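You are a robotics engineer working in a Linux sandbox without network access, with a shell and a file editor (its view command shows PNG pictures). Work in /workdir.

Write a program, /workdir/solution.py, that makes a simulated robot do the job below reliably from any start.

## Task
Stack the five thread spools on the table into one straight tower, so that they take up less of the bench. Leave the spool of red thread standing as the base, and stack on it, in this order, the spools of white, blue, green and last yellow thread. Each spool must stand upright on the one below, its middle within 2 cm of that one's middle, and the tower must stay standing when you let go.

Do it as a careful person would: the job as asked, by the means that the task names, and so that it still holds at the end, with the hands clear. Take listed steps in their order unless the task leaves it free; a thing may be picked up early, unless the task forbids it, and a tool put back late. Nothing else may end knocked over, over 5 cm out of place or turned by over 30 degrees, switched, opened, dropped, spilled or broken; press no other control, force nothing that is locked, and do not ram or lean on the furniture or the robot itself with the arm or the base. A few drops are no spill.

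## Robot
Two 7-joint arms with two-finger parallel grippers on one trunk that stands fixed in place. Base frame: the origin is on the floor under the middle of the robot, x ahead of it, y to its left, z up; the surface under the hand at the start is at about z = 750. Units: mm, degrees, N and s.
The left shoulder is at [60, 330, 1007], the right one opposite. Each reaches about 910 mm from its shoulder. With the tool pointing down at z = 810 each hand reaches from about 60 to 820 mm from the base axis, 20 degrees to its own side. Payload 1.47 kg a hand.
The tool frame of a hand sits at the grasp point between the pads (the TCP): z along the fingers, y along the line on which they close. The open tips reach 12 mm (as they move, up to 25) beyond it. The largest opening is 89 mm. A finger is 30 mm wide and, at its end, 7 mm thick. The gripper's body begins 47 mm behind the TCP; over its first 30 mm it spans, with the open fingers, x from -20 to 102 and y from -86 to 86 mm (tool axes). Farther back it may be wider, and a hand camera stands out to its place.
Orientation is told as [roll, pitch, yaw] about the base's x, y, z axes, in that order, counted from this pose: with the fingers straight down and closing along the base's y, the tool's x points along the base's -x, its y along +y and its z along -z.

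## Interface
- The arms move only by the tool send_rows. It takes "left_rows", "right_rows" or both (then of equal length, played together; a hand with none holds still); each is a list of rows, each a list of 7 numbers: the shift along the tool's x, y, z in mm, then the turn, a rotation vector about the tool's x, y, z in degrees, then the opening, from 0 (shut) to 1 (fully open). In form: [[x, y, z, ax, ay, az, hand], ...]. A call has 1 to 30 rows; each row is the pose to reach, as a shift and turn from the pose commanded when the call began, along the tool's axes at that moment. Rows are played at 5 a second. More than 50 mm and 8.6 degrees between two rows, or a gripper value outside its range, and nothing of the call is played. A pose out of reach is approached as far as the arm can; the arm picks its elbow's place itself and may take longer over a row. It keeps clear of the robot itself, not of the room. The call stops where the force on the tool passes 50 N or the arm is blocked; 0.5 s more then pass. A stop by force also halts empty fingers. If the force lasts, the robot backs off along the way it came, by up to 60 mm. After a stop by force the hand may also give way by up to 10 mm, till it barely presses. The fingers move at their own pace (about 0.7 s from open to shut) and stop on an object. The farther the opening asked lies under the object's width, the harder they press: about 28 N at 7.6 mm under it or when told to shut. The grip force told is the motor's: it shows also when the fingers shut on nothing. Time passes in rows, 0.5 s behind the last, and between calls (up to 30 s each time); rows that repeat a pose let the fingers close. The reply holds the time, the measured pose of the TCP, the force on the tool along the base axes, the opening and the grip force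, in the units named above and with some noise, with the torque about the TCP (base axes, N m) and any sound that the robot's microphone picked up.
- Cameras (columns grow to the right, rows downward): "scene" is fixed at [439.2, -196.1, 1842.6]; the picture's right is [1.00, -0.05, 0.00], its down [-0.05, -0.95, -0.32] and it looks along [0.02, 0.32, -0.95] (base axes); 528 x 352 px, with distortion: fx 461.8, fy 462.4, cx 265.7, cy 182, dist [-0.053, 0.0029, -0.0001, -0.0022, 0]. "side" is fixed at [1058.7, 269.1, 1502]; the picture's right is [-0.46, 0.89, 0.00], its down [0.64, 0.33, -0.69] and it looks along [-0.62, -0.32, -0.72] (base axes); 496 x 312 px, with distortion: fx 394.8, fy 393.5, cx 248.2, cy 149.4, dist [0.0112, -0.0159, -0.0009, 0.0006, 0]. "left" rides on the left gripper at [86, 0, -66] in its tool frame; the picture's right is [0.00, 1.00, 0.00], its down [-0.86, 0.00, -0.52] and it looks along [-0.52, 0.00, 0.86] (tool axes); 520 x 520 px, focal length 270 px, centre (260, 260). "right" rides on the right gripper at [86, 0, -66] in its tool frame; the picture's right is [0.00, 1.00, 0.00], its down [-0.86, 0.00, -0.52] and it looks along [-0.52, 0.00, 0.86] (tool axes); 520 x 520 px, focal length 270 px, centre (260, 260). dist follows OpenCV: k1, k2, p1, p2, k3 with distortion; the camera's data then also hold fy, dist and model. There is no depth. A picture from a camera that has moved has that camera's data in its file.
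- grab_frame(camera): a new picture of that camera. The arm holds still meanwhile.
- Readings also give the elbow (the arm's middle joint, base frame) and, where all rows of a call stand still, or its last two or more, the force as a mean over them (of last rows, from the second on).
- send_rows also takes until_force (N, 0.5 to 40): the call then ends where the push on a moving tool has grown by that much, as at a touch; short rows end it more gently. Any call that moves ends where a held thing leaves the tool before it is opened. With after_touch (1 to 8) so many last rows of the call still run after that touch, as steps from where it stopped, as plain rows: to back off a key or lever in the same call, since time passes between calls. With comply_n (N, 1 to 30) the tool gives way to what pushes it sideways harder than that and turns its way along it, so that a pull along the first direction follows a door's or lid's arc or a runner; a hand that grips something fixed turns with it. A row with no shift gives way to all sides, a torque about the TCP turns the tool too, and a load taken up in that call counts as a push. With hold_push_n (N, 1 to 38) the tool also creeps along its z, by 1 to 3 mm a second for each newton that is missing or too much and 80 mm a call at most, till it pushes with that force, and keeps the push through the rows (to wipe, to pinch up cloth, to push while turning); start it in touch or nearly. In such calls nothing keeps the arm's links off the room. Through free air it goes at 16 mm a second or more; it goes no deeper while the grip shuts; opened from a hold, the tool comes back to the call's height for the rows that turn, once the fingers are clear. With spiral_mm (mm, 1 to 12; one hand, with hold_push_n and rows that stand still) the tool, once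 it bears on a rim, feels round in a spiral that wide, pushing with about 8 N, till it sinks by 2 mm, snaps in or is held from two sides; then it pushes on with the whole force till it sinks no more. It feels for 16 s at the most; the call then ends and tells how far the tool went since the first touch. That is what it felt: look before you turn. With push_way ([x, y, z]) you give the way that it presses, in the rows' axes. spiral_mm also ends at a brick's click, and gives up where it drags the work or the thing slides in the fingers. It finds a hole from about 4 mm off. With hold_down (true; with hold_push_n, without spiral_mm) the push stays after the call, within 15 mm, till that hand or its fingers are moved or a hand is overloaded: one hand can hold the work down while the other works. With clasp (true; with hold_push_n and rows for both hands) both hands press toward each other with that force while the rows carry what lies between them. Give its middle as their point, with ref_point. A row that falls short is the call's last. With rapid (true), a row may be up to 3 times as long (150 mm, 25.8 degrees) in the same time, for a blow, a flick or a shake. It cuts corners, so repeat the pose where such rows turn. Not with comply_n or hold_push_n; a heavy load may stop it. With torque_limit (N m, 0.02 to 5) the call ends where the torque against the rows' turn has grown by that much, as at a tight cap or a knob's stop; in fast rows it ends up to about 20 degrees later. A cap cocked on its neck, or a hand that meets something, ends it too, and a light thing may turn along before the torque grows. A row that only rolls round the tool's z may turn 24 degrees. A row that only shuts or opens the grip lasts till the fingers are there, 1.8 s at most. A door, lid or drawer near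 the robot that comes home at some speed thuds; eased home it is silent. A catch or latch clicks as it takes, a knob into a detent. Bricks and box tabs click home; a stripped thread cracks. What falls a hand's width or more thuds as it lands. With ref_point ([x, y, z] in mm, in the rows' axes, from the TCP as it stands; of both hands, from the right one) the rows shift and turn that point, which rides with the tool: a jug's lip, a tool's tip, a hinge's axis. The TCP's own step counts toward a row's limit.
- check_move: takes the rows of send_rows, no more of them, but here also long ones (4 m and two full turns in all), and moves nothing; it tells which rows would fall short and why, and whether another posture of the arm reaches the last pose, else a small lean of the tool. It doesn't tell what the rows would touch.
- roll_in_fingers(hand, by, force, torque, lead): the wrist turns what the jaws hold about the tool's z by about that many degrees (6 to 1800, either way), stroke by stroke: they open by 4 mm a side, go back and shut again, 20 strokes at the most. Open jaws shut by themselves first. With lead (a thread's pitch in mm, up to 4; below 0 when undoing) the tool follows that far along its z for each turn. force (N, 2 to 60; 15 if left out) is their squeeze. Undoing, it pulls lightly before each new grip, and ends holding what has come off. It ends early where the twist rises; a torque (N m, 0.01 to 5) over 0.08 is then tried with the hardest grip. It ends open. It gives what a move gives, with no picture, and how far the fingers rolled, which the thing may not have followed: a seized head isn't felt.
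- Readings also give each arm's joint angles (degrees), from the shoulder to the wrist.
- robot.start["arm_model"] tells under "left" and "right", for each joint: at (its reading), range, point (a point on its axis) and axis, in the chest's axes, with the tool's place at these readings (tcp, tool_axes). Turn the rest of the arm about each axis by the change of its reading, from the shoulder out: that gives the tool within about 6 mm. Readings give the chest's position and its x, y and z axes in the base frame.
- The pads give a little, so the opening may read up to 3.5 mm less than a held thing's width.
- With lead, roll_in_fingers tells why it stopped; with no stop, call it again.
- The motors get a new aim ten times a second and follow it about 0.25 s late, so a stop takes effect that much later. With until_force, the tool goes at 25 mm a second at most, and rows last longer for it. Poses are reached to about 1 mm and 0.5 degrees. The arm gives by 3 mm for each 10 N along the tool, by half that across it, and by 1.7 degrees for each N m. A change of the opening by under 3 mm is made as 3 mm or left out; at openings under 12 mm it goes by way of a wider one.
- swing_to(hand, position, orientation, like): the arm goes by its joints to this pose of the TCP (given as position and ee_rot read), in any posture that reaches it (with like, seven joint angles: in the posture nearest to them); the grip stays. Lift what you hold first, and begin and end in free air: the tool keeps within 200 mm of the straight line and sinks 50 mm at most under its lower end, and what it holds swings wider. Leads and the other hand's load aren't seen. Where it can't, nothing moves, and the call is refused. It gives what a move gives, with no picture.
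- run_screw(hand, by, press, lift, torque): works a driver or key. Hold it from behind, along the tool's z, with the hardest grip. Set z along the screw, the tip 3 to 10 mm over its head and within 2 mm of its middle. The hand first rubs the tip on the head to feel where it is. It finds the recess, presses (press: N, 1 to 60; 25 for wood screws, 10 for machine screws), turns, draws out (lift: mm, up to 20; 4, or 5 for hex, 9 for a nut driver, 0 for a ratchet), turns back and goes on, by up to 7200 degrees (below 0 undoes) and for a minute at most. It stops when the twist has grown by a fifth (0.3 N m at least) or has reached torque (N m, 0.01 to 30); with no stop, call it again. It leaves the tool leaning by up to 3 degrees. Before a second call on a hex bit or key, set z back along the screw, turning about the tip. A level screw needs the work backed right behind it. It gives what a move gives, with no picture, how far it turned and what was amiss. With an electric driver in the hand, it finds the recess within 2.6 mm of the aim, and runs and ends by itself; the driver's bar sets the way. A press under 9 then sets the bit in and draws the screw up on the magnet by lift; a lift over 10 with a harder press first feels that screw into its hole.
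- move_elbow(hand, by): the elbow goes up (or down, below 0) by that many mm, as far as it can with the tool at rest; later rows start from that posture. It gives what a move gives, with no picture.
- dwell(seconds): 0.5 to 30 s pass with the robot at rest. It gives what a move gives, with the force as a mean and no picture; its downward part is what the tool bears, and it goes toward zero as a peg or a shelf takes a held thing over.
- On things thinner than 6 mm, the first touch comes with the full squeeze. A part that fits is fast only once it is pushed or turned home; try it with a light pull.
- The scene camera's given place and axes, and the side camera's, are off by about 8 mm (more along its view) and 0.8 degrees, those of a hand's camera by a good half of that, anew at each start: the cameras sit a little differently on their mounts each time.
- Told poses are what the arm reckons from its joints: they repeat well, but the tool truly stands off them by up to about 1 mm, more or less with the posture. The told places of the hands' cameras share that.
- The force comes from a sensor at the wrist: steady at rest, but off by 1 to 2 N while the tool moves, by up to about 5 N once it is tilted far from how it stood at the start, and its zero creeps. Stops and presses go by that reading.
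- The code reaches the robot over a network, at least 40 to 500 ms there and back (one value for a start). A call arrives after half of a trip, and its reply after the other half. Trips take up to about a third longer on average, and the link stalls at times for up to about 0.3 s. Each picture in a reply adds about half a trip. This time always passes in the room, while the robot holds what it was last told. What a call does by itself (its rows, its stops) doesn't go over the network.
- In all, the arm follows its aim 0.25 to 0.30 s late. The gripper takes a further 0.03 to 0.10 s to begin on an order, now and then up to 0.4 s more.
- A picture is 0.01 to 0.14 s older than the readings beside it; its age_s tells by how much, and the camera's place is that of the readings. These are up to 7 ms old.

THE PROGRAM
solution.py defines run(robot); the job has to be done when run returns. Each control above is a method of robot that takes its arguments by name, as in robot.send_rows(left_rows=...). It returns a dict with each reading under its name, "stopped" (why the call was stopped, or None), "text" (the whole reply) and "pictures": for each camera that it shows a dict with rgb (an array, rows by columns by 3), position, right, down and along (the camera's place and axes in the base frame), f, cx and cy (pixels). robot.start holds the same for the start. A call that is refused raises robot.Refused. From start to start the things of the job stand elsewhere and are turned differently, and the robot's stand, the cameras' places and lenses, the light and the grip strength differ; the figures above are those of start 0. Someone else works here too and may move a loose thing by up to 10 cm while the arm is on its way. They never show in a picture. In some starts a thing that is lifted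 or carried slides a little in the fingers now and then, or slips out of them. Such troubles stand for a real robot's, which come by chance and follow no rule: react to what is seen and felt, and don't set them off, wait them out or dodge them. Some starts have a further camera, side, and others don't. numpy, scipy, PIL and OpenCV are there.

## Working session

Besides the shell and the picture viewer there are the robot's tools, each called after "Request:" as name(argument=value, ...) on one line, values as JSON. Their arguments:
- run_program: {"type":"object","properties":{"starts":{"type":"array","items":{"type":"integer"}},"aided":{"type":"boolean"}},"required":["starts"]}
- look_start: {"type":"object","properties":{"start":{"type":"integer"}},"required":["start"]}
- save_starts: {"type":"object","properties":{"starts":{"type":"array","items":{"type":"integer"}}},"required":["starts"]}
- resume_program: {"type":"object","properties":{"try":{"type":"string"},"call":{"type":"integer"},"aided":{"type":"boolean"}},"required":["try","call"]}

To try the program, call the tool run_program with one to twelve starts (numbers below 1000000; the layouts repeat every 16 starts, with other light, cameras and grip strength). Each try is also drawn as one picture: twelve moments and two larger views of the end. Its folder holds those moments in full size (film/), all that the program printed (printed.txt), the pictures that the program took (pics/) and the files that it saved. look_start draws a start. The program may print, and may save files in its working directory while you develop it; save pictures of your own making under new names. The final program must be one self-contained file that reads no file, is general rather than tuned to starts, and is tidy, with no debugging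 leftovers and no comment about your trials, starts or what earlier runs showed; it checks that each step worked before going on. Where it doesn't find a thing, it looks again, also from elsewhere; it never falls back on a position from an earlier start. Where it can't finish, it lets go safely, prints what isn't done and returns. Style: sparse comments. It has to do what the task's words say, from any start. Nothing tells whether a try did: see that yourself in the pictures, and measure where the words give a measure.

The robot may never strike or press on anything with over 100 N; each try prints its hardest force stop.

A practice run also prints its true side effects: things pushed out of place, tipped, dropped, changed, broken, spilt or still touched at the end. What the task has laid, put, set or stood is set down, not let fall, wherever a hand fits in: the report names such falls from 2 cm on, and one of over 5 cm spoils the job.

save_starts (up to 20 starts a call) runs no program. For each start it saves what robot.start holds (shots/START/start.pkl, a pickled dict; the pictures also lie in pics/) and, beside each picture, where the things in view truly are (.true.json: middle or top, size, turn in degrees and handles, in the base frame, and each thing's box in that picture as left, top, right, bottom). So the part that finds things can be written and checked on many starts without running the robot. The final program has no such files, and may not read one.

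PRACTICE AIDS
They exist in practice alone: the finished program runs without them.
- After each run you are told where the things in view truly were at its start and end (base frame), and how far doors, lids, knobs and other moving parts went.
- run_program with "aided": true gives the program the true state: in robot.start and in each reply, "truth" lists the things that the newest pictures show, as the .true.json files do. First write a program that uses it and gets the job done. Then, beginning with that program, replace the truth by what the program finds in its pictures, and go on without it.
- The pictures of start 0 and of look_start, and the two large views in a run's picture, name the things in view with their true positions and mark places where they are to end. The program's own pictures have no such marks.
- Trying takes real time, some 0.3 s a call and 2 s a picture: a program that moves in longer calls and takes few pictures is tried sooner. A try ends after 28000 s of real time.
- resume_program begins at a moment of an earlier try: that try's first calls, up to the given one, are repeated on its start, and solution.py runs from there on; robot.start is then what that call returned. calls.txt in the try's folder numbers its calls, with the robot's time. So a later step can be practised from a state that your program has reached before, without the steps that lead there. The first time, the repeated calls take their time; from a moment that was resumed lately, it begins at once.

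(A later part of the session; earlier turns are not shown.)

View /workdir/pics/a.png

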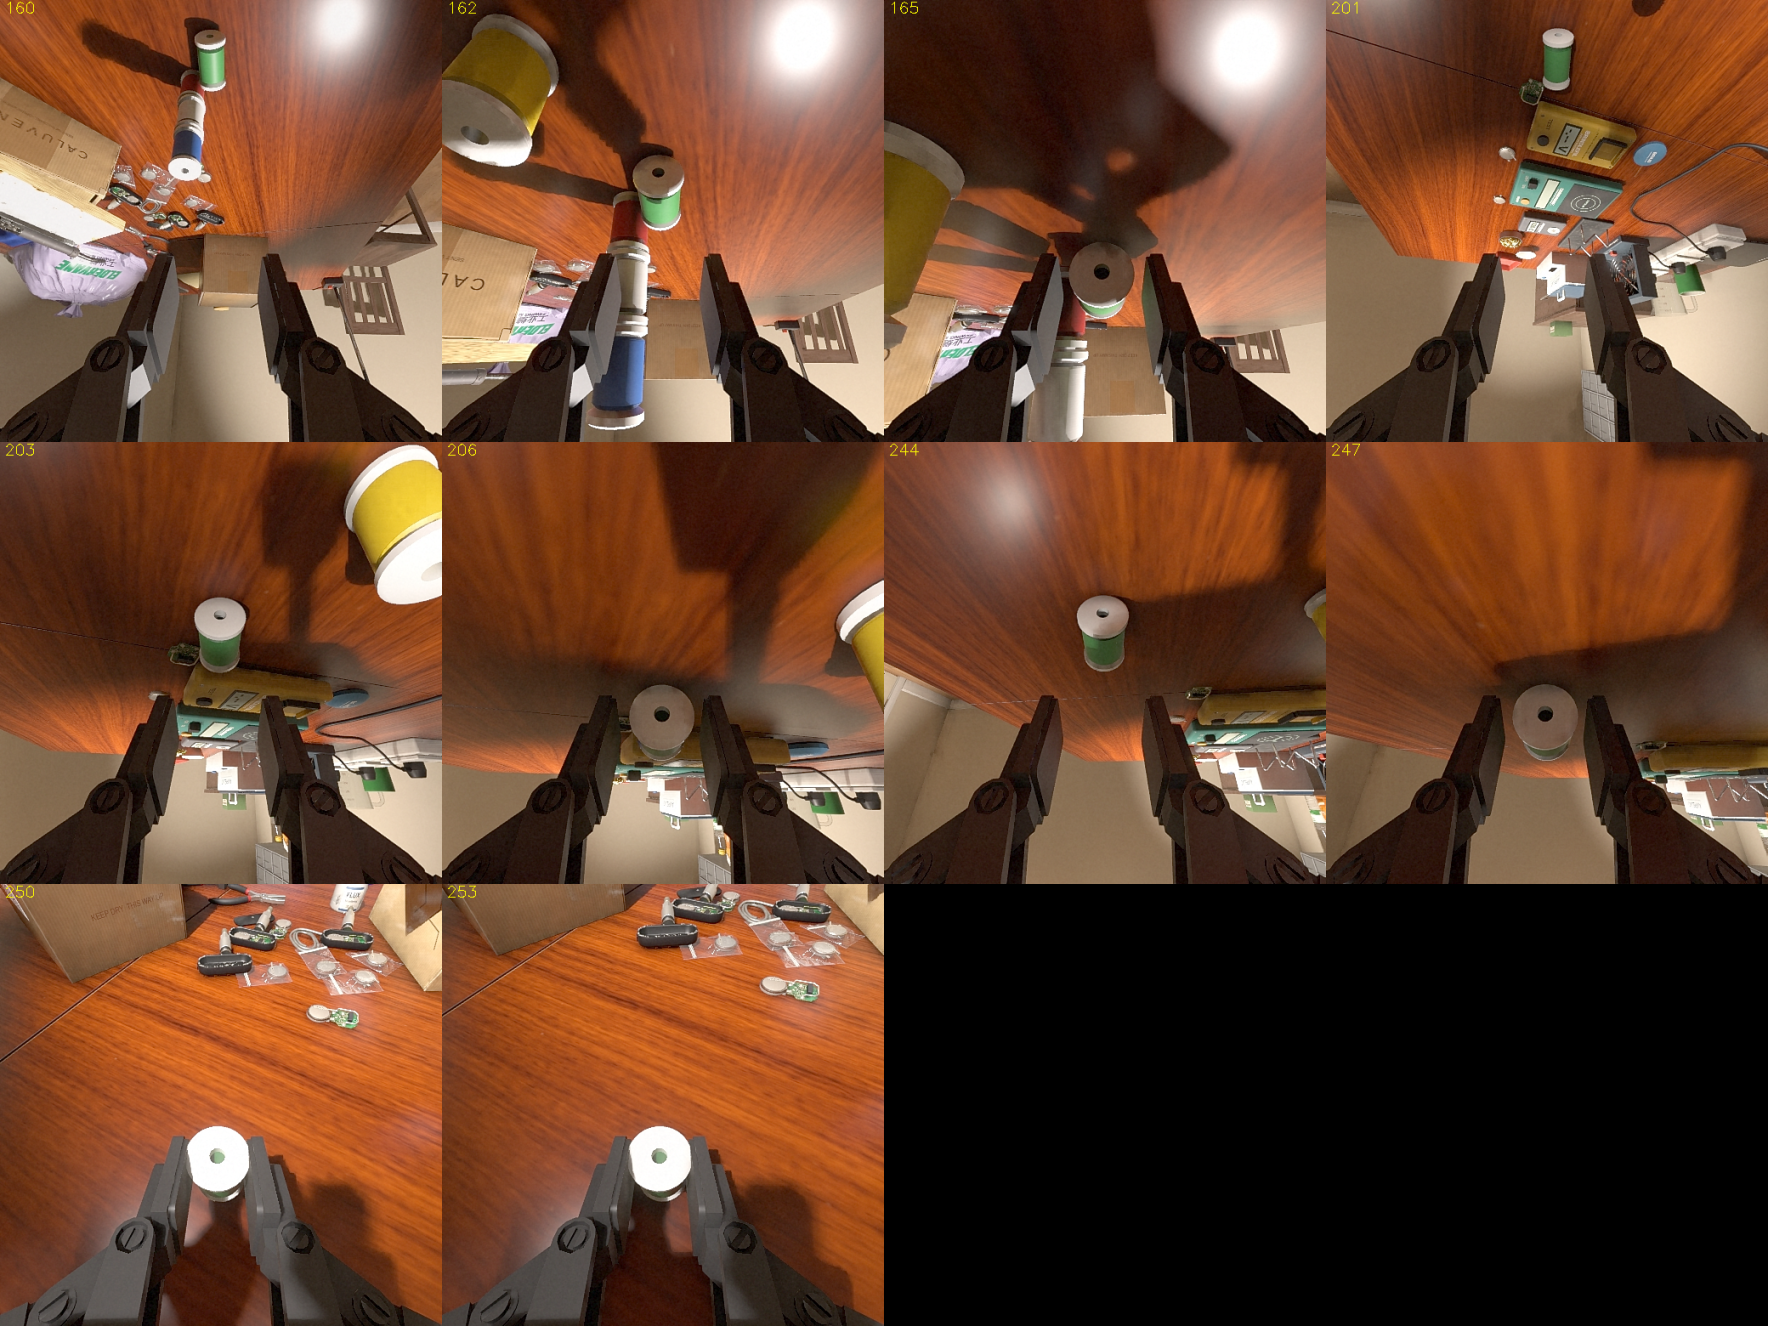

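```bash
cd /workdir; cat build.sh; wc -l dev/src.py; sed -n 1,420p dev/src.py
```

```text
#!/bin/bash
cd /workdir
if [ "$1" = clean ]; then cp dev/src.py solution.py; else cat dev/src.py dev/trailer.py $2 > solution.py; fi
python -c "import ast;ast.parse(open('solution.py').read())"
1073 dev/src.py
"""Stack five thread spools into one tower, guided by the hand cameras.

A pose is (x, y, z, heading, tilt): the fingers point down and lean by tilt
toward heading, with the camera on that side.
"""
from contextlib import suppress
from dataclasses import dataclass, field, replace
from functools import lru_cache
from itertools import product

import cv2
import numpy as np
from scipy import ndimage
from scipy.optimize import least_squares, linear_sum_assignment
from scipy.spatial.transform import Rotation

ORDER = ("red", "white", "blue", "green", "yellow")
HUES = np.array([(1.1, 0.16), (0.37, 0.22), (-0.13, -0.35), (-0.22, 0.65), (0.49, 1.15)])  # log R/G, log G/B
RADIUS, HEIGHT, RIM, THREAD, HOLE = 14.0, 43.0, 3.4, 12.4, 3.1
TABLE, CRUISE = 750.0, 1000.0
SIDES = {"left": 1, "right": -1}
FULL_OPENING = 89.0
CAMERA = np.array([86.0, 0.0, -66.0])
LIFT, HOVER, SAG = 55.0, 32.0, 27.0  # SAG: how far a spool can slide and still be held
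FOUND, KEPT = 0.55, 0.45  # outline match for a new spool and for an expected one
UP = np.array([0.0, 0.0, 1.0])
FLIP = np.diag([-1.0, 1.0, -1.0])

# Poses of the left hand; the right hand mirrors them.
PARK = (380, 360, 1070, 0, 15)
SURVEYS = (
    ((450, 200, 1050, 0, 35), (560, 200, 1010, -70, 20), (640, 40, 1040, -10, 35),
     (580, -20, 1000, 45, 45), (630, 110, 1000, -20, 0)),
    ((480, 380, 1040, -10, 35), (700, 160, 1000, -30, 45), (480, 40, 1000, 20, 20)),
    ((620, 330, 1030, -50, 10), (560, 120, 1000, -90, 40), (680, -30, 1010, -40, 50)),
)


class Setback(Exception):
    """A step did not work out, so the table has to be looked at afresh."""


class Stuck(Exception):
    """The job cannot be carried further."""


# Geometry

def unit(v):
    return v / (np.linalg.norm(v) + 1e-9)


def apart(a, b):
    return float(np.hypot(*(a[:2] - b[:2])))


def ahead(heading):
    return np.array([np.cos(np.radians(heading)), np.sin(np.radians(heading)), 0.0])


def bearing(v):
    return float(np.degrees(np.arctan2(v[1], v[0])))


def wrapped(angle):
    return (angle + 180) % 360 - 180


def turned(v, about, degrees):
    return Rotation.from_rotvec(about * degrees, degrees=True).apply(v)


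def orient(pose):
    return Rotation.from_euler("ZY", [pose[3], -pose[4]], degrees=True).as_matrix() * [1, -1, -1]


def placed(points, pose):
    return pose[:3] + points @ orient(pose).T


def shifted(pose, shift):
    return pose + np.r_[shift, 0, 0]


def at_height(pose, z):
    return shifted(pose, (z - pose[2]) * UP)


def mirrored(pose, side):
    return np.array(pose, float) * [1, SIDES[side], 1, SIDES[side], 1]


def interpolate(start, goals, step, turn=8):
    path = []
    for goal in goals:
        change = goal - start
        count = int(np.ceil(max(np.linalg.norm(change[:3]) / step, np.hypot(*change[3:]) / turn)))
        path += [start + change * (i + 1) / count for i in range(count)]
        start = goal
    return path


def disc(reach, step):
    ticks = step * np.arange(-(reach // step), reach // step + 1)
    points = np.array(list(product(ticks, ticks, [0])), float)
    return points[np.linalg.norm(points, axis=1) <= reach]


# The arm and hand

def shoulder(side):
    return np.array([60.0, 330.0 * SIDES[side], 1007.0])


def outward(side, point):
    return bearing(point[:3] - shoulder(side))


def wrist(side, pose):
    along = orient(pose)[:, 2]
    flange = pose[:3] - 247 * along
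    back = shoulder(side) - flange
    return flange + 76 * unit(back - along * (back @ along))


def spare_reach(side, pose):
    return 641 - np.linalg.norm(wrist(side, pose) - shoulder(side))


def within_reach(side, pose):
    for _ in range(60):
        if spare_reach(side, pose) >= 0:
            break
        pose = shifted(pose, -5 * ahead(outward(side, pose)))
    return pose


def climb(side, pose, z):
    return [within_reach(side, at_height(pose, h)) for h in np.linspace(pose[2], max(z, pose[2]), 5)[1:]]


def finger_boxes(opening):
    parts = ((8, (14, 24)), (14, (-17, 14)), (32, (-34, -17)), (50, (-75, -34)))
    return [((-15, 15), (s * opening / 2, s * (opening / 2 + thick)), z) for thick, z in parts for s in (1, -1)]


@lru_cache
def hand_surface(opening):
    body = [((-28, 28), (-55, 55), (-100, -44)), ((-38, 38), (-54, 54), (-180, -100)),
            ((-40, 40), (-40, 40), (-290, -180)), ((-58, -30), (-16, 16), (-120, -82)),
            ((38, 74), (-6, 6), (-125, -90)), ((74, 112), (-16, 16), (-102, -65))]
    points = []
    for box in finger_boxes(opening) + body:
        step = 7 if box[2][0] > -20 else 13
        ticks = [np.linspace(a, b, int(np.ceil(abs(b - a) / step)) + 1) for a, b in box]
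        cells = np.array(list(product(*ticks)))
        points.append(cells[(cells[:, :, None] == np.array(box)).any(axis=(1, 2))])
    return np.vstack(points)


# Spools and how they look

@dataclass(eq=False)
class Spool:
    """The axis points to the end with the hole; faith is the weight of the votes for that."""
    centre: np.ndarray
    axis: np.ndarray = field(default_factory=UP.copy)
    hues: list = field(default_factory=list)
    sightings: dict = field(default_factory=dict)  # view: pixel of the top
    scores: dict = field(default_factory=dict)
    faith: float = 0.0

    @property
    def standing(self):
        return abs(self.axis[2]) > 0.7

    @property
    def upright(self):
        return self.axis[2] > 0.7

    @property
    def rise(self):
        return UP * (HEIGHT / 2 if self.standing else RADIUS)

    @property
    def top(self):
        return self.centre + self.rise

    @property
    def level(self):
        return int((self.centre[2] - TABLE) // HEIGHT)

    def frame(self, eye):
        """Axes with z toward the end nearer to the eye and x toward the eye, and the eye in them."""
        sight = eye - self.centre + 1e-3
        z = self.axis * np.sign(sight @ self.axis)
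        x = unit(sight - (sight @ z) * z)
        axes = np.array([x, np.cross(z, x), z])
        return axes, axes @ sight

    def rims(self):
        axes, _ = self.frame(np.zeros(3))
        rings = [ring(RADIUS, z, 12)[0] for z in (HEIGHT / 2, -HEIGHT / 2)]
        return self.centre + np.vstack(rings) @ axes

    def distance(self, points):
        offset = points - self.centre
        along = offset @ self.axis
        across = np.linalg.norm(offset - along[:, None] * self.axis, axis=1)
        return np.hypot(np.maximum(np.abs(along) - HEIGHT / 2, 0), np.maximum(across - RADIUS, 0))

    def outline(self, eye):
        """Points on the edges that the eye sees, and the directions of those edges."""
        axes, eye = self.frame(eye)
        end = HEIGHT / 2
        if eye[2] - end > 0.2 * eye[0]:
            parts, arcs = [ring(RADIUS, end, 48), ring(HOLE, end, 16 if axes[2] @ self.axis > 0 else 0)], []
        else:
            parts, arcs = [], [(RADIUS, end, 48)]
        arcs += [(RADIUS, 1.5 - end, 36), (THREAD, 8 - end, 24)]
        if eye[0] > 0.5 * eye[2]:
            arcs.append((RADIUS, end - RIM, 36))
        for radius, z, count in arcs:
            edge = ring(radius, z, count)
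            parts.append(edge[:, edge[0, :, 0] * eye[0] > radius ** 2])
        if eye[0] > THREAD:
            x = THREAD ** 2 / eye[0]
            y = np.sqrt(THREAD ** 2 - x ** 2)
            heights = np.linspace(9 - end, end - 9, int(14 * unit(eye)[0]) + 1)
            sides = np.array(list(product([x], [y, -y], heights)))
            parts.append(np.array([sides, 0 * sides + UP]))
        edges = np.concatenate(parts, axis=1)
        points, tangents = edges[:, past_flange(edges[0], eye)] @ axes
        return self.centre + points, tangents


def ring(radius, z, count):
    angle = np.linspace(0, 2 * np.pi, 2 * count + 1)[1::2]
    cos, sin, one = np.cos(angle), np.sin(angle), np.ones(count)
    return np.array([np.c_[radius * cos, radius * sin, z * one], np.c_[-sin, cos, 0 * one]])


def past_flange(points, eye):
    """Which points of a spool, in its own axes, are not hidden by its nearer flange."""
    if eye[2] <= HEIGHT / 2:
        return np.ones(len(points), bool)
    share = (HEIGHT / 2 - RIM - points[:, 2]) / (eye[2] - points[:, 2])
    crossing = points + share[:, None] * (eye - points)
    return (share < 1e-6) | (np.hypot(crossing[:, 0], crossing[:, 1]) > RADIUS + 0.5)


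def chroma(rgb):
    log = np.log(np.asarray(rgb, np.float32) + 8)
    return log[..., :2] - log[..., 1:]


class View:
    """One picture of a hand camera. The mount holds that camera's estimated shift and turn."""

    def __init__(self, picture, mount, hand):
        self.rgb, self.mount = picture["rgb"], mount
        self.focal, self.middle = picture["f"], np.array([picture["cx"], picture["cy"]])
        self.told_eye = np.array(picture["position"])
        self.told_axes = np.array([picture[name] for name in ("right", "down", "along")])

        # Edge directions as doubled angles, so that neither contrast nor its sign matters.
        log = cv2.GaussianBlur(np.log(self.rgb.astype(np.float32) + 10), (0, 0), 0.8)
        slope = cv2.Sobel(log, -1, 1, 0, scale=1 / 8) + 1j * cv2.Sobel(log, -1, 0, 1, scale=1 / 8)
        edges = (slope ** 2).sum(2) / ((np.abs(slope) ** 2).sum(2) + 0.06 ** 2)
        burnt = cv2.erode((log > log.max(axis=(0, 1)) - 0.13).all(axis=2).astype(np.uint8), np.ones((3, 3)))
        self.edges = np.dstack([edges.real, edges.imag, burnt]).astype(np.float32)

        smooth = cv2.blur(self.rgb, (3, 3))
        red, yellow = np.moveaxis(chroma(smooth), 2, 0)
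        wood = (red > np.maximum(0.4, 0.27 + 0.6 * yellow)) | ((red > 0.68) & (smooth[..., 0] > 80))
        self.bare = cv2.morphologyEx(cv2.medianBlur(wood.astype(np.uint8), 5), cv2.MORPH_OPEN, np.ones((5, 5)))
        self.bare[int(0.92 * len(self.bare)):] = 0
        self.bare[self.cover(hand)] = 0

    @property
    def eye(self):
        return self.told_eye + self.mount[:3] @ self.told_axes

    @property
    def axes(self):
        return Rotation.from_rotvec(self.mount[3:], degrees=True).as_matrix() @ self.told_axes

    def project(self, points):
        seen = (points - self.eye) @ self.axes.T
        return (seen[..., :2] / np.maximum(seen[..., 2:], 1) * self.focal + self.middle).astype(np.float32)

    def locate(self, pixel, z):
        ray = np.r_[(pixel - self.middle) / self.focal, 1] @ self.axes
        return self.eye + ray * (z - self.eye[2]) / ray[2]

    def shows(self, point):
        pixel = self.project(point)
        return bool((pixel > 0).all() and (pixel < self.rgb.shape[1::-1]).all())

    def sample(self, image, points):
        return cv2.remap(image, self.project(points), None, cv2.INTER_LINEAR)

    def in_line(self, a, b):
        return np.linalg.norm(np.cross(unit(a.centre - self.eye), b.centre - self.eye)) < RADIUS

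    def cover(self, bodies):
        mask = np.zeros(self.rgb.shape[:2], np.uint8)
        for corners in bodies:
            cv2.fillConvexPoly(mask, cv2.convexHull(self.project(corners).astype(np.int32)), 1)
        return cv2.dilate(mask, np.ones((9, 9))) > 0

    def match(self, spool, shifts):
        """The best agreement (up to 1) of the picture's edges with the shifted spool, and that spool."""
        points, tangents = spool.outline(self.eye)
        run = self.project(points + 0.5 * tangents) - self.project(points)
        angle = 2 * np.arctan2(run[:, 1], run[:, 0])
        edges = self.sample(self.edges, points + shifts[:, None])
        agreement = -edges[..., 0] * np.cos(angle) - edges[..., 1] * np.sin(angle)
        scores = (agreement + 0.33 * edges[..., 2]).mean(axis=1)  # burnt-out parts may hide an edge
        return float(scores.max()), Spool(spool.centre + shifts[scores.argmax()], spool.axis)

    def fit(self, spool, reach, swing=0, plane=np.eye(3)):
        """Slide a spool in a plane, and swing it about that plane's normal, till it suits the picture."""
        first = spool.axis
        for reach, step, swing, turn in ((reach, 1, swing, 5), (3, 0.5, min(swing, 4), 2), (0.75, 0.25, 0, 1)):
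            shifts = disc(reach, step) @ plane
            trials = [self.match(Spool(spool.centre, turned(spool.axis, plane[2], angle)), shifts)
                      for angle in np.arange(-swing, swing + 1, turn)]
            score, spool = max(trials, key=lambda t: t[0] - 0.1 * np.linalg.norm(t[1].axis - first))
        return score, spool

    def scan(self, places, axes):
        """Spools with one of these axes within 30 mm of these places, best first."""
        shifts, found = disc(30, 2 if len(axes) == 1 else 3), []
        for place in filter(self.shows, places):
            if not self.sample(self.bare, place + shifts[None]).all():
                score, spool = max((self.match(Spool(place, axis), shifts) for axis in axes), key=lambda t: t[0])
                if score > 0.35:
                    found.append(self.fit(spool, 3, 0 if spool.standing else 10))
        return [spool for score, spool in sorted(found, key=lambda t: -t[0]) if score > FOUND]

    def head(self, spool):
        """A vote, as a vector, for the way to the spool's head: the end with the hole."""
        axes, eye = spool.frame(self.eye)
        end = spool.centre + HEIGHT / 2 * axes[2]
        light = np.log(cv2.GaussianBlur(self.rgb.min(axis=2).astype(np.float32), (0, 0), 0.6) + 8)
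        middle, face = (self.sample(light, end + points[None] @ axes) for points in (disc(3, 1), ring(8, 0, 16)[0]))
        vote = np.clip((np.percentile(face, 25) - middle.min()) / 0.12 - 1, -1, 1)
        pixels = 2 * HOLE * self.focal * (eye[2] - HEIGHT / 2) / np.sum((end - self.eye) ** 2)
        glaring = face.max() > light.max() - 0.15 and pixels < 8
        if vote < 0 and (glaring or np.ptp(face) > 0.5 or not self.shows(end)):
            vote = 0
        return axes[2] * vote * np.clip(pixels - 2, 0, 8)

    def hue(self, spool):
        """The thread's colour, and a weight that grows with how much of it shows."""
        axes, eye = spool.frame(self.eye)
        points = np.vstack([ring(THREAD, z, 24)[0] for z in np.linspace(-14, 14, 9)])
        points = points[(points[:, 0] > 0.7 * THREAD) & past_flange(points + 3 * UP, eye)]
        if len(points) < 12 or unit(eye)[0] < 0.3:
            return np.zeros(2), 0.0
        colour = np.median(self.sample(self.rgb, spool.centre + points[None] @ axes)[0], axis=0)
        shade = np.log((colour[1] + 8) / 55) * np.array([0.25, 0.1])  # shaded thread is lit by the reddish table
        return chroma(colour) + shade, min(unit(eye)[0] - 0.3, 0.35) ** 2


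# What is known of the table

class Bench:
    CELL, TALL = 5.0, 220.0
    CORNER = np.array([200.0, -600.0, TABLE])
    CELLS = CORNER + CELL * np.moveaxis(np.mgrid[:190, :240, :1], 0, -1)[:, :, 0]

    def __init__(self):
        self.mounts = {side: np.zeros(6) for side in SIDES}
        self.landmarks, self.pile = [], []
        self.spools = {}
        self.space = self.elbow_room = None

    def others(self, *these):
        return [spool for spool in self.spools.values() if spool not in these]

    def tower(self):
        """The spools that already stand as asked, from the base up."""
        tower = []
        for spool in map(self.spools.get, ORDER):
            if not spool or not spool.upright or spool.level != len(tower):
                break
            if tower and (apart(spool.centre, tower[-1].centre) > 6 or apart(spool.centre, tower[0].centre) > 9):
                break
            tower.append(spool)
        return tower

    def exposed(self):
        return [spool for spool in self.others()
                if not any(s.level > spool.level and apart(s.centre, spool.centre) < 20 for s in self.others())]

    def cruise(self):
        return max([CRUISE] + [spool.top[2] + 95 for spool in self.others() + self.pile])

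    def sight(self, spool, view, reach, least=KEPT):
        """Look for a spool near where it should be; returns it as this view has it."""
        if not view.shows(spool.top):
            return None
        score, seen = view.fit(spool, reach, 0 if spool.standing else 10)
        if score < least:
            return None
        spool.sightings[view], spool.scores[view] = view.project(seen.top), score
        spool.hues.append(view.hue(seen))
        spool.faith += view.head(seen) @ spool.axis
        if spool.faith < (-3 if spool.upright else 0):
            spool.axis, seen.axis, spool.faith = -spool.axis, -seen.axis, -spool.faith
        return seen

    def gone(self, spool, view, others):
        """Whether the view shows bare table where the spool should be."""
        bare = view.bare * ~view.cover([other.rims() for other in others])
        return view.sample(bare, spool.top + disc(9, 3)[None]).mean() > 0.8

    def adjust(self, spools):
```

```bash
cd /workdir; sed -n 420,800p dev/src.py
```

```text
    def adjust(self, spools):
        """Fit the cameras' mounts and the spools' places to all sightings so far."""
        self.landmarks += [spool for spool in spools if spool.sightings and spool not in self.landmarks]
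        if not self.landmarks:
            return
        index, views, pixels = zip(*[(i, *sighting) for i, spool in enumerate(self.landmarks)
                                     for sighting in spool.sightings.items()])
        hand = [int(view.mount is self.mounts["right"]) for view in views]
        eyes, axes, focal, middle = (np.array([getattr(view, name) for view in views])
                                     for name in ("told_eye", "told_axes", "focal", "middle"))
        tops = np.array([spool.top for spool in self.landmarks])

        def errors(values):
            mounts = values[:12].reshape(2, 6)
            points = np.c_[values[12:].reshape(-1, 2), tops[:, 2]][list(index)]
            seen = np.einsum("nij,nj->ni", axes, points - eyes) - mounts[hand, :3]
            seen = Rotation.from_rotvec(mounts[hand, 3:], degrees=True).apply(seen)
            miss = seen[:, :2] / seen[:, 2:] * focal[:, None] + middle - pixels
            return np.r_[(miss / np.hypot(0.5, 0.4 * focal / seen[:, 2])[:, None]).ravel(),
                         (mounts / [4, 4, 7, 0.4, 0.4, 0.4]).ravel()]

        start = np.r_[self.mounts["left"], self.mounts["right"], tops[:, :2].ravel()]
        values = least_squares(errors, start, loss="soft_l1", f_scale=1.5, ftol=1e-5).x
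        self.mounts["left"][:], self.mounts["right"][:] = values[:12].reshape(2, 6)
        for spool, place in zip(self.landmarks, values[12:].reshape(-1, 2)):
            spool.centre = np.r_[place, spool.centre[2]]

    def observe(self, view, target, reach=8):
        """Take in a new view; returns the target's middle if it is seen."""
        seen = {spool: self.sight(spool, view, reach if spool is target else 6, KEPT if spool is target else FOUND)
                for spool in self.others() if spool is target or spool in self.exposed()}
        self.adjust(self.others())
        if not seen.get(target):
            return None
        target.axis = seen[target].axis
        return view.locate(target.sightings[view], target.top[2]) - target.rise

    def propose(self, views, places, axes, reach=5):
        """Possible spools around these places, each matched in at least three views."""
        found = []
        for view in views:
            for spool in view.scan(places, axes):
                if all(apart(spool.centre, other.centre) > reach or abs(spool.axis @ other.axis) < 0.95 for other in found):
                    seen = [self.sight(spool, other, reach, FOUND) for other in views]
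                    if len(spool.sightings) >= 3:
                        spool.centre = np.median([s.centre for s in seen if s], axis=0)
                        found.append(spool)
        return found

    def sift(self, found, views):
        """The spools that explain the views best. One that stands high is the top of the pile."""
        spools = []
        for spool in sorted(found, key=lambda spool: sum(KEPT - score for score in spool.scores.values())):
            rivals = [other for other in found if np.linalg.norm(other.centre - spool.centre) > 12]
            own = [view for view, score in spool.scores.items()
                   if not any(rival.scores.get(view, 0) > score and view.in_line(spool, rival) for rival in rivals)]
            under = [other for other in spools if apart(spool.centre, other.centre) < 22]
            rest = [other for other in spools if other not in under]
            if (len(own) < 3 or any(other.level >= spool.level for other in under)
                    or (spool.level and any(other.level for other in rest))):
                continue
            covers = [other for other in found if apart(spool.centre, other.centre) > 22]
            if any(self.gone(spool, view, covers) for view in views[views.index(own[-1]) + 1:]):
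                continue
            for below in self.pile[:spool.level]:
                move = (spool.centre - self.pile[:spool.level + 1][-1].centre) * [1, 1, 0]
                rest.append(Spool(below.centre + move * (np.linalg.norm(move) > RADIUS), hues=below.hues))
            spools = rest + [spool]
        return spools

    def name(self, spools):
        """Give each colour to the spool that suits it best; returns whether all five are beyond doubt."""
        hues = [np.average([hue for hue, _ in s.hues], 0, [weight + 1e-6 for _, weight in s.hues]) for s in spools]
        misfit = np.linalg.norm(np.reshape(hues, (-1, 1, 2)) - HUES, axis=2)
        rows, colours = linear_sum_assignment(misfit ** 2)
        self.spools = {ORDER[colour]: spools[row] for row, colour in zip(rows, colours)}
        return len(rows) == len(ORDER) and (misfit[rows].argmin(axis=1) == colours).all()

    def read(self, views):
        """Work out from a survey where the spools are; returns whether it leaves no doubt."""
        if len(self.spools) == len(ORDER):
            self.pile = self.tower()
        table = np.array(list(product(range(400, 1001, 40), range(-480, 481, 40), [TABLE])))
        if not self.landmarks:
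            self.adjust(self.sift(self.propose(views, table + HEIGHT / 2 * UP, [UP], 18), views))
        found = self.propose(views, table + HEIGHT / 2 * UP, [UP])
        for below in self.pile[:len(ORDER) - 1]:
            found += self.propose(views, below.centre + HEIGHT * UP + disc(120, 40), [UP])
        spools = self.sift(found, views)
        if len(spools) >= len(ORDER):  # only make sure that none of these is really lying
            table = table[[any(apart(place, spool.centre) < 45 for spool in spools) for place in table]]
        found += self.propose(views, table + RADIUS * UP, [ahead(angle) for angle in range(0, 180, 15)])
        spools = self.sift(found, views)
        self.adjust(spools)
        return self.name(spools)

    def map_obstacles(self, views):
        """Carve out the space through which at least two views see the table, or a spool."""
        lowest = []
        for view in views:
            bare = view.bare | view.cover([spool.rims() for spool in self.others()])
            height = np.full(self.CELLS.shape[:2], self.TALL)
            for z in np.arange(self.TALL, -1, -self.CELL):
                height[view.sample(bare, self.CELLS + z * UP) > 0] = z
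            lowest.append(height)
        height = ndimage.grey_opening(np.sort(lowest, axis=0)[1], size=2)

        wood = sum(view.sample(view.bare, self.CELLS) for view in views) >= 2
        patches, _ = ndimage.label(ndimage.binary_opening(wood, iterations=2))
        cells = np.argwhere(patches == np.bincount(patches[patches > 0], minlength=1).argmax())
        top = cv2.fillConvexPoly(np.zeros(height.shape, np.uint8), cv2.convexHull(cells[:, ::-1].astype(np.int32)), 1)
        near_side = np.arange(len(height))[:, None] < cells[:, 0].mean()
        self.elbow_room = self.CELL * ndimage.distance_transform_edt((height == 0) & (top > 0))
        height[near_side & (ndimage.distance_transform_edt(top) < 5)] = 0
        things, _ = ndimage.label(height > 0)
        height[(np.bincount(things.ravel())[things] < 24) & (height > 40)] = 40  # a speck of glare is no post
        solid = np.arange(0, self.TALL + 60, self.CELL) < height[:, :, None]
        self.space = self.CELL * (ndimage.distance_transform_edt(~solid) - 0.5)

    def room(self, points, spools):
        """How far each point is from the mapped obstacles and from these spools."""
        cells = (points - self.CORNER).T / self.CELL
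        mapped = ndimage.map_coordinates(self.space, cells, order=1, mode="nearest")
        return np.min([mapped] + [spool.distance(points) for spool in spools], axis=0)

    def clearance(self, side, pose, opening, spools):
        joint = wrist(side, pose)
        forearm = joint + np.linspace(0, 0.5, 8)[:, None] * (shoulder(side) + 150 * UP - joint)
        return min(self.room(placed(hand_surface(opening), pose), spools).min(), self.room(forearm, spools).min() - 65)

    def free_spots(self, spool):
        """A few clear places on the table, between the two arms, to set a spool down on."""
        merit = np.minimum(self.elbow_room, 90)
        for other in self.others(spool):
            gap = np.linalg.norm((self.CELLS - other.centre)[..., :2], axis=2)
            merit = np.minimum(merit, gap - (60 if other in self.tower() else 10))
        merit = np.where(merit > 35, merit, -np.inf) - 0.2 * np.linalg.norm(self.CELLS - [640, 0, TABLE], axis=2)
        spots = []
        while len(spots) < 3 and np.isfinite(merit.max()):
            spots.append(self.CELLS[np.unravel_index(merit.argmax(), merit.shape)])
            merit[np.linalg.norm(self.CELLS - spots[-1], axis=2) < 70] = -np.inf
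        return spots


# Planning

@dataclass
class Grip:
    """A spool in the tool's axes, the opening that frees it, and the tilt at which it is set down."""
    centre: np.ndarray
    axis: np.ndarray
    opening: float
    tilt: float

    def spool(self, pose):
        return Spool(placed(self.centre, pose), orient(pose) @ self.axis)

    def holding(self, spool, pose):
        """This grip with the spool where it was seen; the fingers keep it centred between them."""
        centre, axis = np.array([spool.centre - pose[:3], spool.axis]) @ orient(pose) * [1, 0, 1]
        return replace(self, centre=centre, axis=unit(axis) if abs(self.axis[1]) < 0.5 else self.axis)

    def pose(self, foot, heading):
        pose = np.r_[0, 0, 0, heading, self.tilt]
        spool = self.spool(pose)
        return shifted(pose, foot + spool.rise - spool.centre)


@dataclass
class Move:
    merit: float
    side: str
    spool: Spool
    grasp: np.ndarray
    grip: Grip
    foot: np.ndarray = None
    support: Spool = None


def stand_off(tilt):
    """How far above a lying spool's axis the TCP has to be for the fingertips to clear the table."""
    return 24 * np.cos(np.radians(tilt)) + 15 * abs(np.sin(np.radians(tilt))) + 3 - RADIUS


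def grasps(side, spool):
    """Ways to take a spool, as (cost, pose, opening, tilt at which to set it down).

    A quarter turn stands a lying spool up, or lays one down that is on its head.
    The other grasps can only take such a spool to where there is room for that.
    """
    out, detour = outward(side, spool.centre), 0 if spool.upright else 14
    if spool.standing:
        for heading in out + np.arange(-120, 121, 15):
            for tilt in (0, 10, 20, 30, 40, 48, 58):
                yield detour + 0.25 * tilt, np.r_[spool.centre + 12.5 * UP, heading, tilt], 44, tilt
            for tilt, then in () if spool.upright else ((60, -30), (-30, 60)):
                point = spool.centre + 18 * UP - np.sign(tilt) * stand_off(then) * ahead(heading)
                yield 0, np.r_[point, heading, tilt], 44, then
        return
    for angle in (0, 90, 180, 270):
        heading = out + wrapped(bearing(spool.axis) + angle - out)
        if abs(heading - out) > 150:
            continue
        by_ends = angle % 180 > 0
        for tilt, along, higher in product((0, 20, 40, 55), (0, -10, 10), (0, 11) if by_ends else (0, 5)):
            point = spool.centre + along * ahead(heading) + (stand_off(tilt) + higher) * UP
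            yield detour + 0.1 * (tilt + abs(along) + higher), np.r_[point, heading, tilt], 56 if by_ends else 40, tilt
        if not by_ends:
            tilt, then = (60, -30) if angle else (-30, 60)
            yield 0, np.r_[spool.centre + 18 * spool.axis + stand_off(tilt) * UP, heading, tilt], 40, then


class Planner:
    def __init__(self, bench):
        self.bench = bench
        self.troubles = []

    def rate(self, side, pose, opening, spools):
        if min(spare_reach(side, pose), spare_reach(side, shifted(pose, LIFT * UP))) < 0:
            return -np.inf
        sight_line = placed(np.linspace(0.25, 1, 8)[:, None] * CAMERA, pose)
        room = min(self.bench.clearance(side, pose, opening, spools), self.bench.room(sight_line, spools).min() - 4)
        if room < 2:
            return -np.inf
        tried = sum(s == side and apart(p, pose) < 25 and np.hypot(*(p - pose)[3:]) < 25 for s, p in self.troubles)
        return min(room, 20) + min(room, 10) - 0.04 * abs(pose[3] - outward(side, pose)) - 12 * tried

    def picks(self, spool, others):
        picks = []
        for side in SIDES:
            for cost, pose, opening, tilt in grasps(side, spool):
                merit = self.rate(side, pose, opening, others)
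                if merit > -np.inf:
                    axes = orient(pose)
                    grip = Grip((spool.centre - pose[:3]) @ axes, spool.axis @ axes, opening, tilt)
                    picks.append(Move(merit - cost, side, spool, pose, grip))
        return ranked(picks)

    def release(self, side, grip, foot, others):
        """The merit and pose of the best way to set a held spool down; if lying, with its head to the robot."""
        def merit(pose):
            spool = grip.spool(pose)
            awry = 0 if spool.standing else abs(bearing(-spool.axis))
            return self.rate(side, pose, grip.opening, others) - 0.15 * awry, pose

        others = [spool for spool in others if apart(spool.centre, foot) > RADIUS]
        poses = [grip.pose(foot, outward(side, foot) + turn) for turn in range(-120, 121, 15)]
        return max(map(merit, poses), key=lambda t: t[0])

    def moves(self, spool, others, feet, support=None):
        moves, releases = [], {}
        for pick, foot in product(self.picks(spool, others), feet):
            key = pick.side, pick.grip.tilt, *pick.grip.axis.round(2), *foot
            if key not in releases:
                releases[key] = self.release(pick.side, pick.grip, foot, others)[0]
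            if releases[key] > -np.inf:
                merit = pick.merit - (30 - releases[key])
                moves.append(replace(pick, merit=merit, foot=foot, support=support))
        return ranked(moves)[:20]

    def viewpoints(self, spool):
        """Hands and poses that show the ends of a lying spool, best first."""
        options = []
        for side, way in product(SIDES, (spool.axis, -spool.axis)):
            eye = spool.centre + 140 * way
            heading = outward(side, eye)
            pose = np.r_[0, 0, 0, heading, 25 - 20 * way @ ahead(heading)]
            pose = at_height(shifted(pose, eye - placed(CAMERA, pose)), TABLE + 85)
            options.append((self.rate(side, pose, 44, self.bench.others()), side, pose))
        return [(side, pose) for merit, side, pose in sorted(options, key=lambda t: -t[0]) if merit > 10]

    def aside(self, spool):
        return self.moves(spool, self.bench.others(spool), self.bench.free_spots(spool))

    def next_moves(self):
        """Ways to take the next step, best first."""
        bench, tower = self.bench, self.bench.tower()
        wanted = bench.spools.get(ORDER[len(tower)])
        if not wanted:
            raise Stuck(f"the {ORDER[len(tower)]} spool is nowhere to be seen")
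        loose = [spool for spool in bench.exposed() if spool not in tower and spool is not wanted]
        for spool in loose:
            if spool.level > 0:
                yield from self.aside(spool)
                return

        if tower and wanted.upright:
            top, others = tower[-1], bench.others(wanted)
            for spool in loose:  # clear away now what a taller tower would hem in
                if apart(spool.centre, top.centre) < 150:
                    later = best(self.picks(spool, bench.others(spool, wanted) + [Spool(top.centre + HEIGHT * UP)]))
                    if later < 16:
                        yield from (move for move in self.aside(spool) if move.merit > later + 4)
            options = self.moves(wanted, others, [top.top], top)
            for move in self.aside(wanted)[:1]:  # set it down on the way, for a better grasp or the other hand
                then = best(self.moves(Spool(move.foot + wanted.rise), others, [top.top]))
                if then > -np.inf:
                    options += [replace(move, merit=min(move.merit, then) - 10) for move in self.aside(wanted)]
            yield from ranked(options)
        else:
            yield from self.aside(wanted)
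        for spool in loose:
            if apart(spool.centre, wanted.centre) < 90:
                yield from self.aside(spool)

    def way_up(self, side, pose, opening, others):
        path = climb(side, pose, self.bench.cruise())
        return path if min(self.bench.clearance(side, step, opening, others) for step in path) >= 5 else None

    def route(self, side, start, end, grip, others):
        """The lowest clear way to carry a spool; it rises to the end's height only near the end."""
        def margin(path):
            margins = [0]
            for pose in interpolate(path[0], path[1:], 20, 15):
                rims = grip.spool(pose).rims()
                load = np.vstack([rims, rims - SAG / 2 * UP, rims - SAG * UP])
                margins += [spare_reach(side, pose) + 5, load[:, 2].min() - TABLE - 4,
                            self.bench.room(load, others).min() - 7,
                            self.bench.clearance(side, pose, 28, others) - 15]
            return min(margins)

        routes = []
        for z, gap in product(np.arange(start[2] + 40, self.bench.cruise() + 40, 20), (110, 180)):
            near = end + (start - end) * min(1, gap / (apart(start, end) + 1e-6))
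            high = max(z, end[2])
            corners = [at_height(start, z), at_height(near, z), at_height(near, high), at_height(end, high)]
            path = [within_reach(side, pose) for pose in corners] + [end]
            routes.append((margin(path), path))
            if routes[-1][0] >= 0:
                break
        shortfall, path = max(routes, key=lambda t: t[0], default=(-np.inf, None))
        return path if shortfall > -10 else None

    def delivery(self, side, start, grip, foot, support, others):
        """The way from start to a pose that shows the place, and the pose of release; None if there is none."""
        merit, release = self.release(side, grip, foot, others)
        hover = shifted(release, HOVER * UP - (36 if support else 0) * ahead(release[3]))
        path = merit > -np.inf and self.route(side, start, hover, grip, others)
        return (path, release) if path else None


def ranked(moves):
    return sorted(moves, key=lambda move: -move.merit)


def best(moves):
    return max((move.merit for move in moves), default=-np.inf)


# Acting

class Arm:
    def __init__(self, robot, side, mount):
        self.robot, self.side, self.mount = robot, side, mount
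        self.reply = robot.start
        self.opening = FULL_OPENING
        self.grip = self.load = None
        self.parked = False
        self.pose = np.zeros(5)
        self.sync()

    def reading(self, name):
        return np.array(self.reply[f"{self.side}_{name}"])

    def sync(self):
        axes = Rotation.from_euler("xyz", self.reading("ee_rot"), degrees=True).as_matrix() @ FLIP
        heading = self.pose[3] + wrapped(bearing(axes[:, 1]) + 90 - self.pose[3])
        self.pose = np.r_[self.reading("position"), heading, np.degrees(np.arctan2(axes[2, 0], -axes[2, 2]))]

    def rows(self, path):
        axes = orient(self.pose)
        rows = [np.r_[(pose - self.pose)[:3] @ axes, Rotation.from_matrix(axes.T @ orient(pose)).as_rotvec(degrees=True),
                      self.opening / FULL_OPENING].tolist() for pose in path]
        return {f"{self.side}_rows": rows}

    def holds(self):
        return 20 < self.reading("opening") < self.grip.opening - 5

    def swing(self, pose):
        """Go through free air into the posture that leaves the joints most room; returns whether it went."""
        sign, out = SIDES[self.side], outward(self.side, pose)
```

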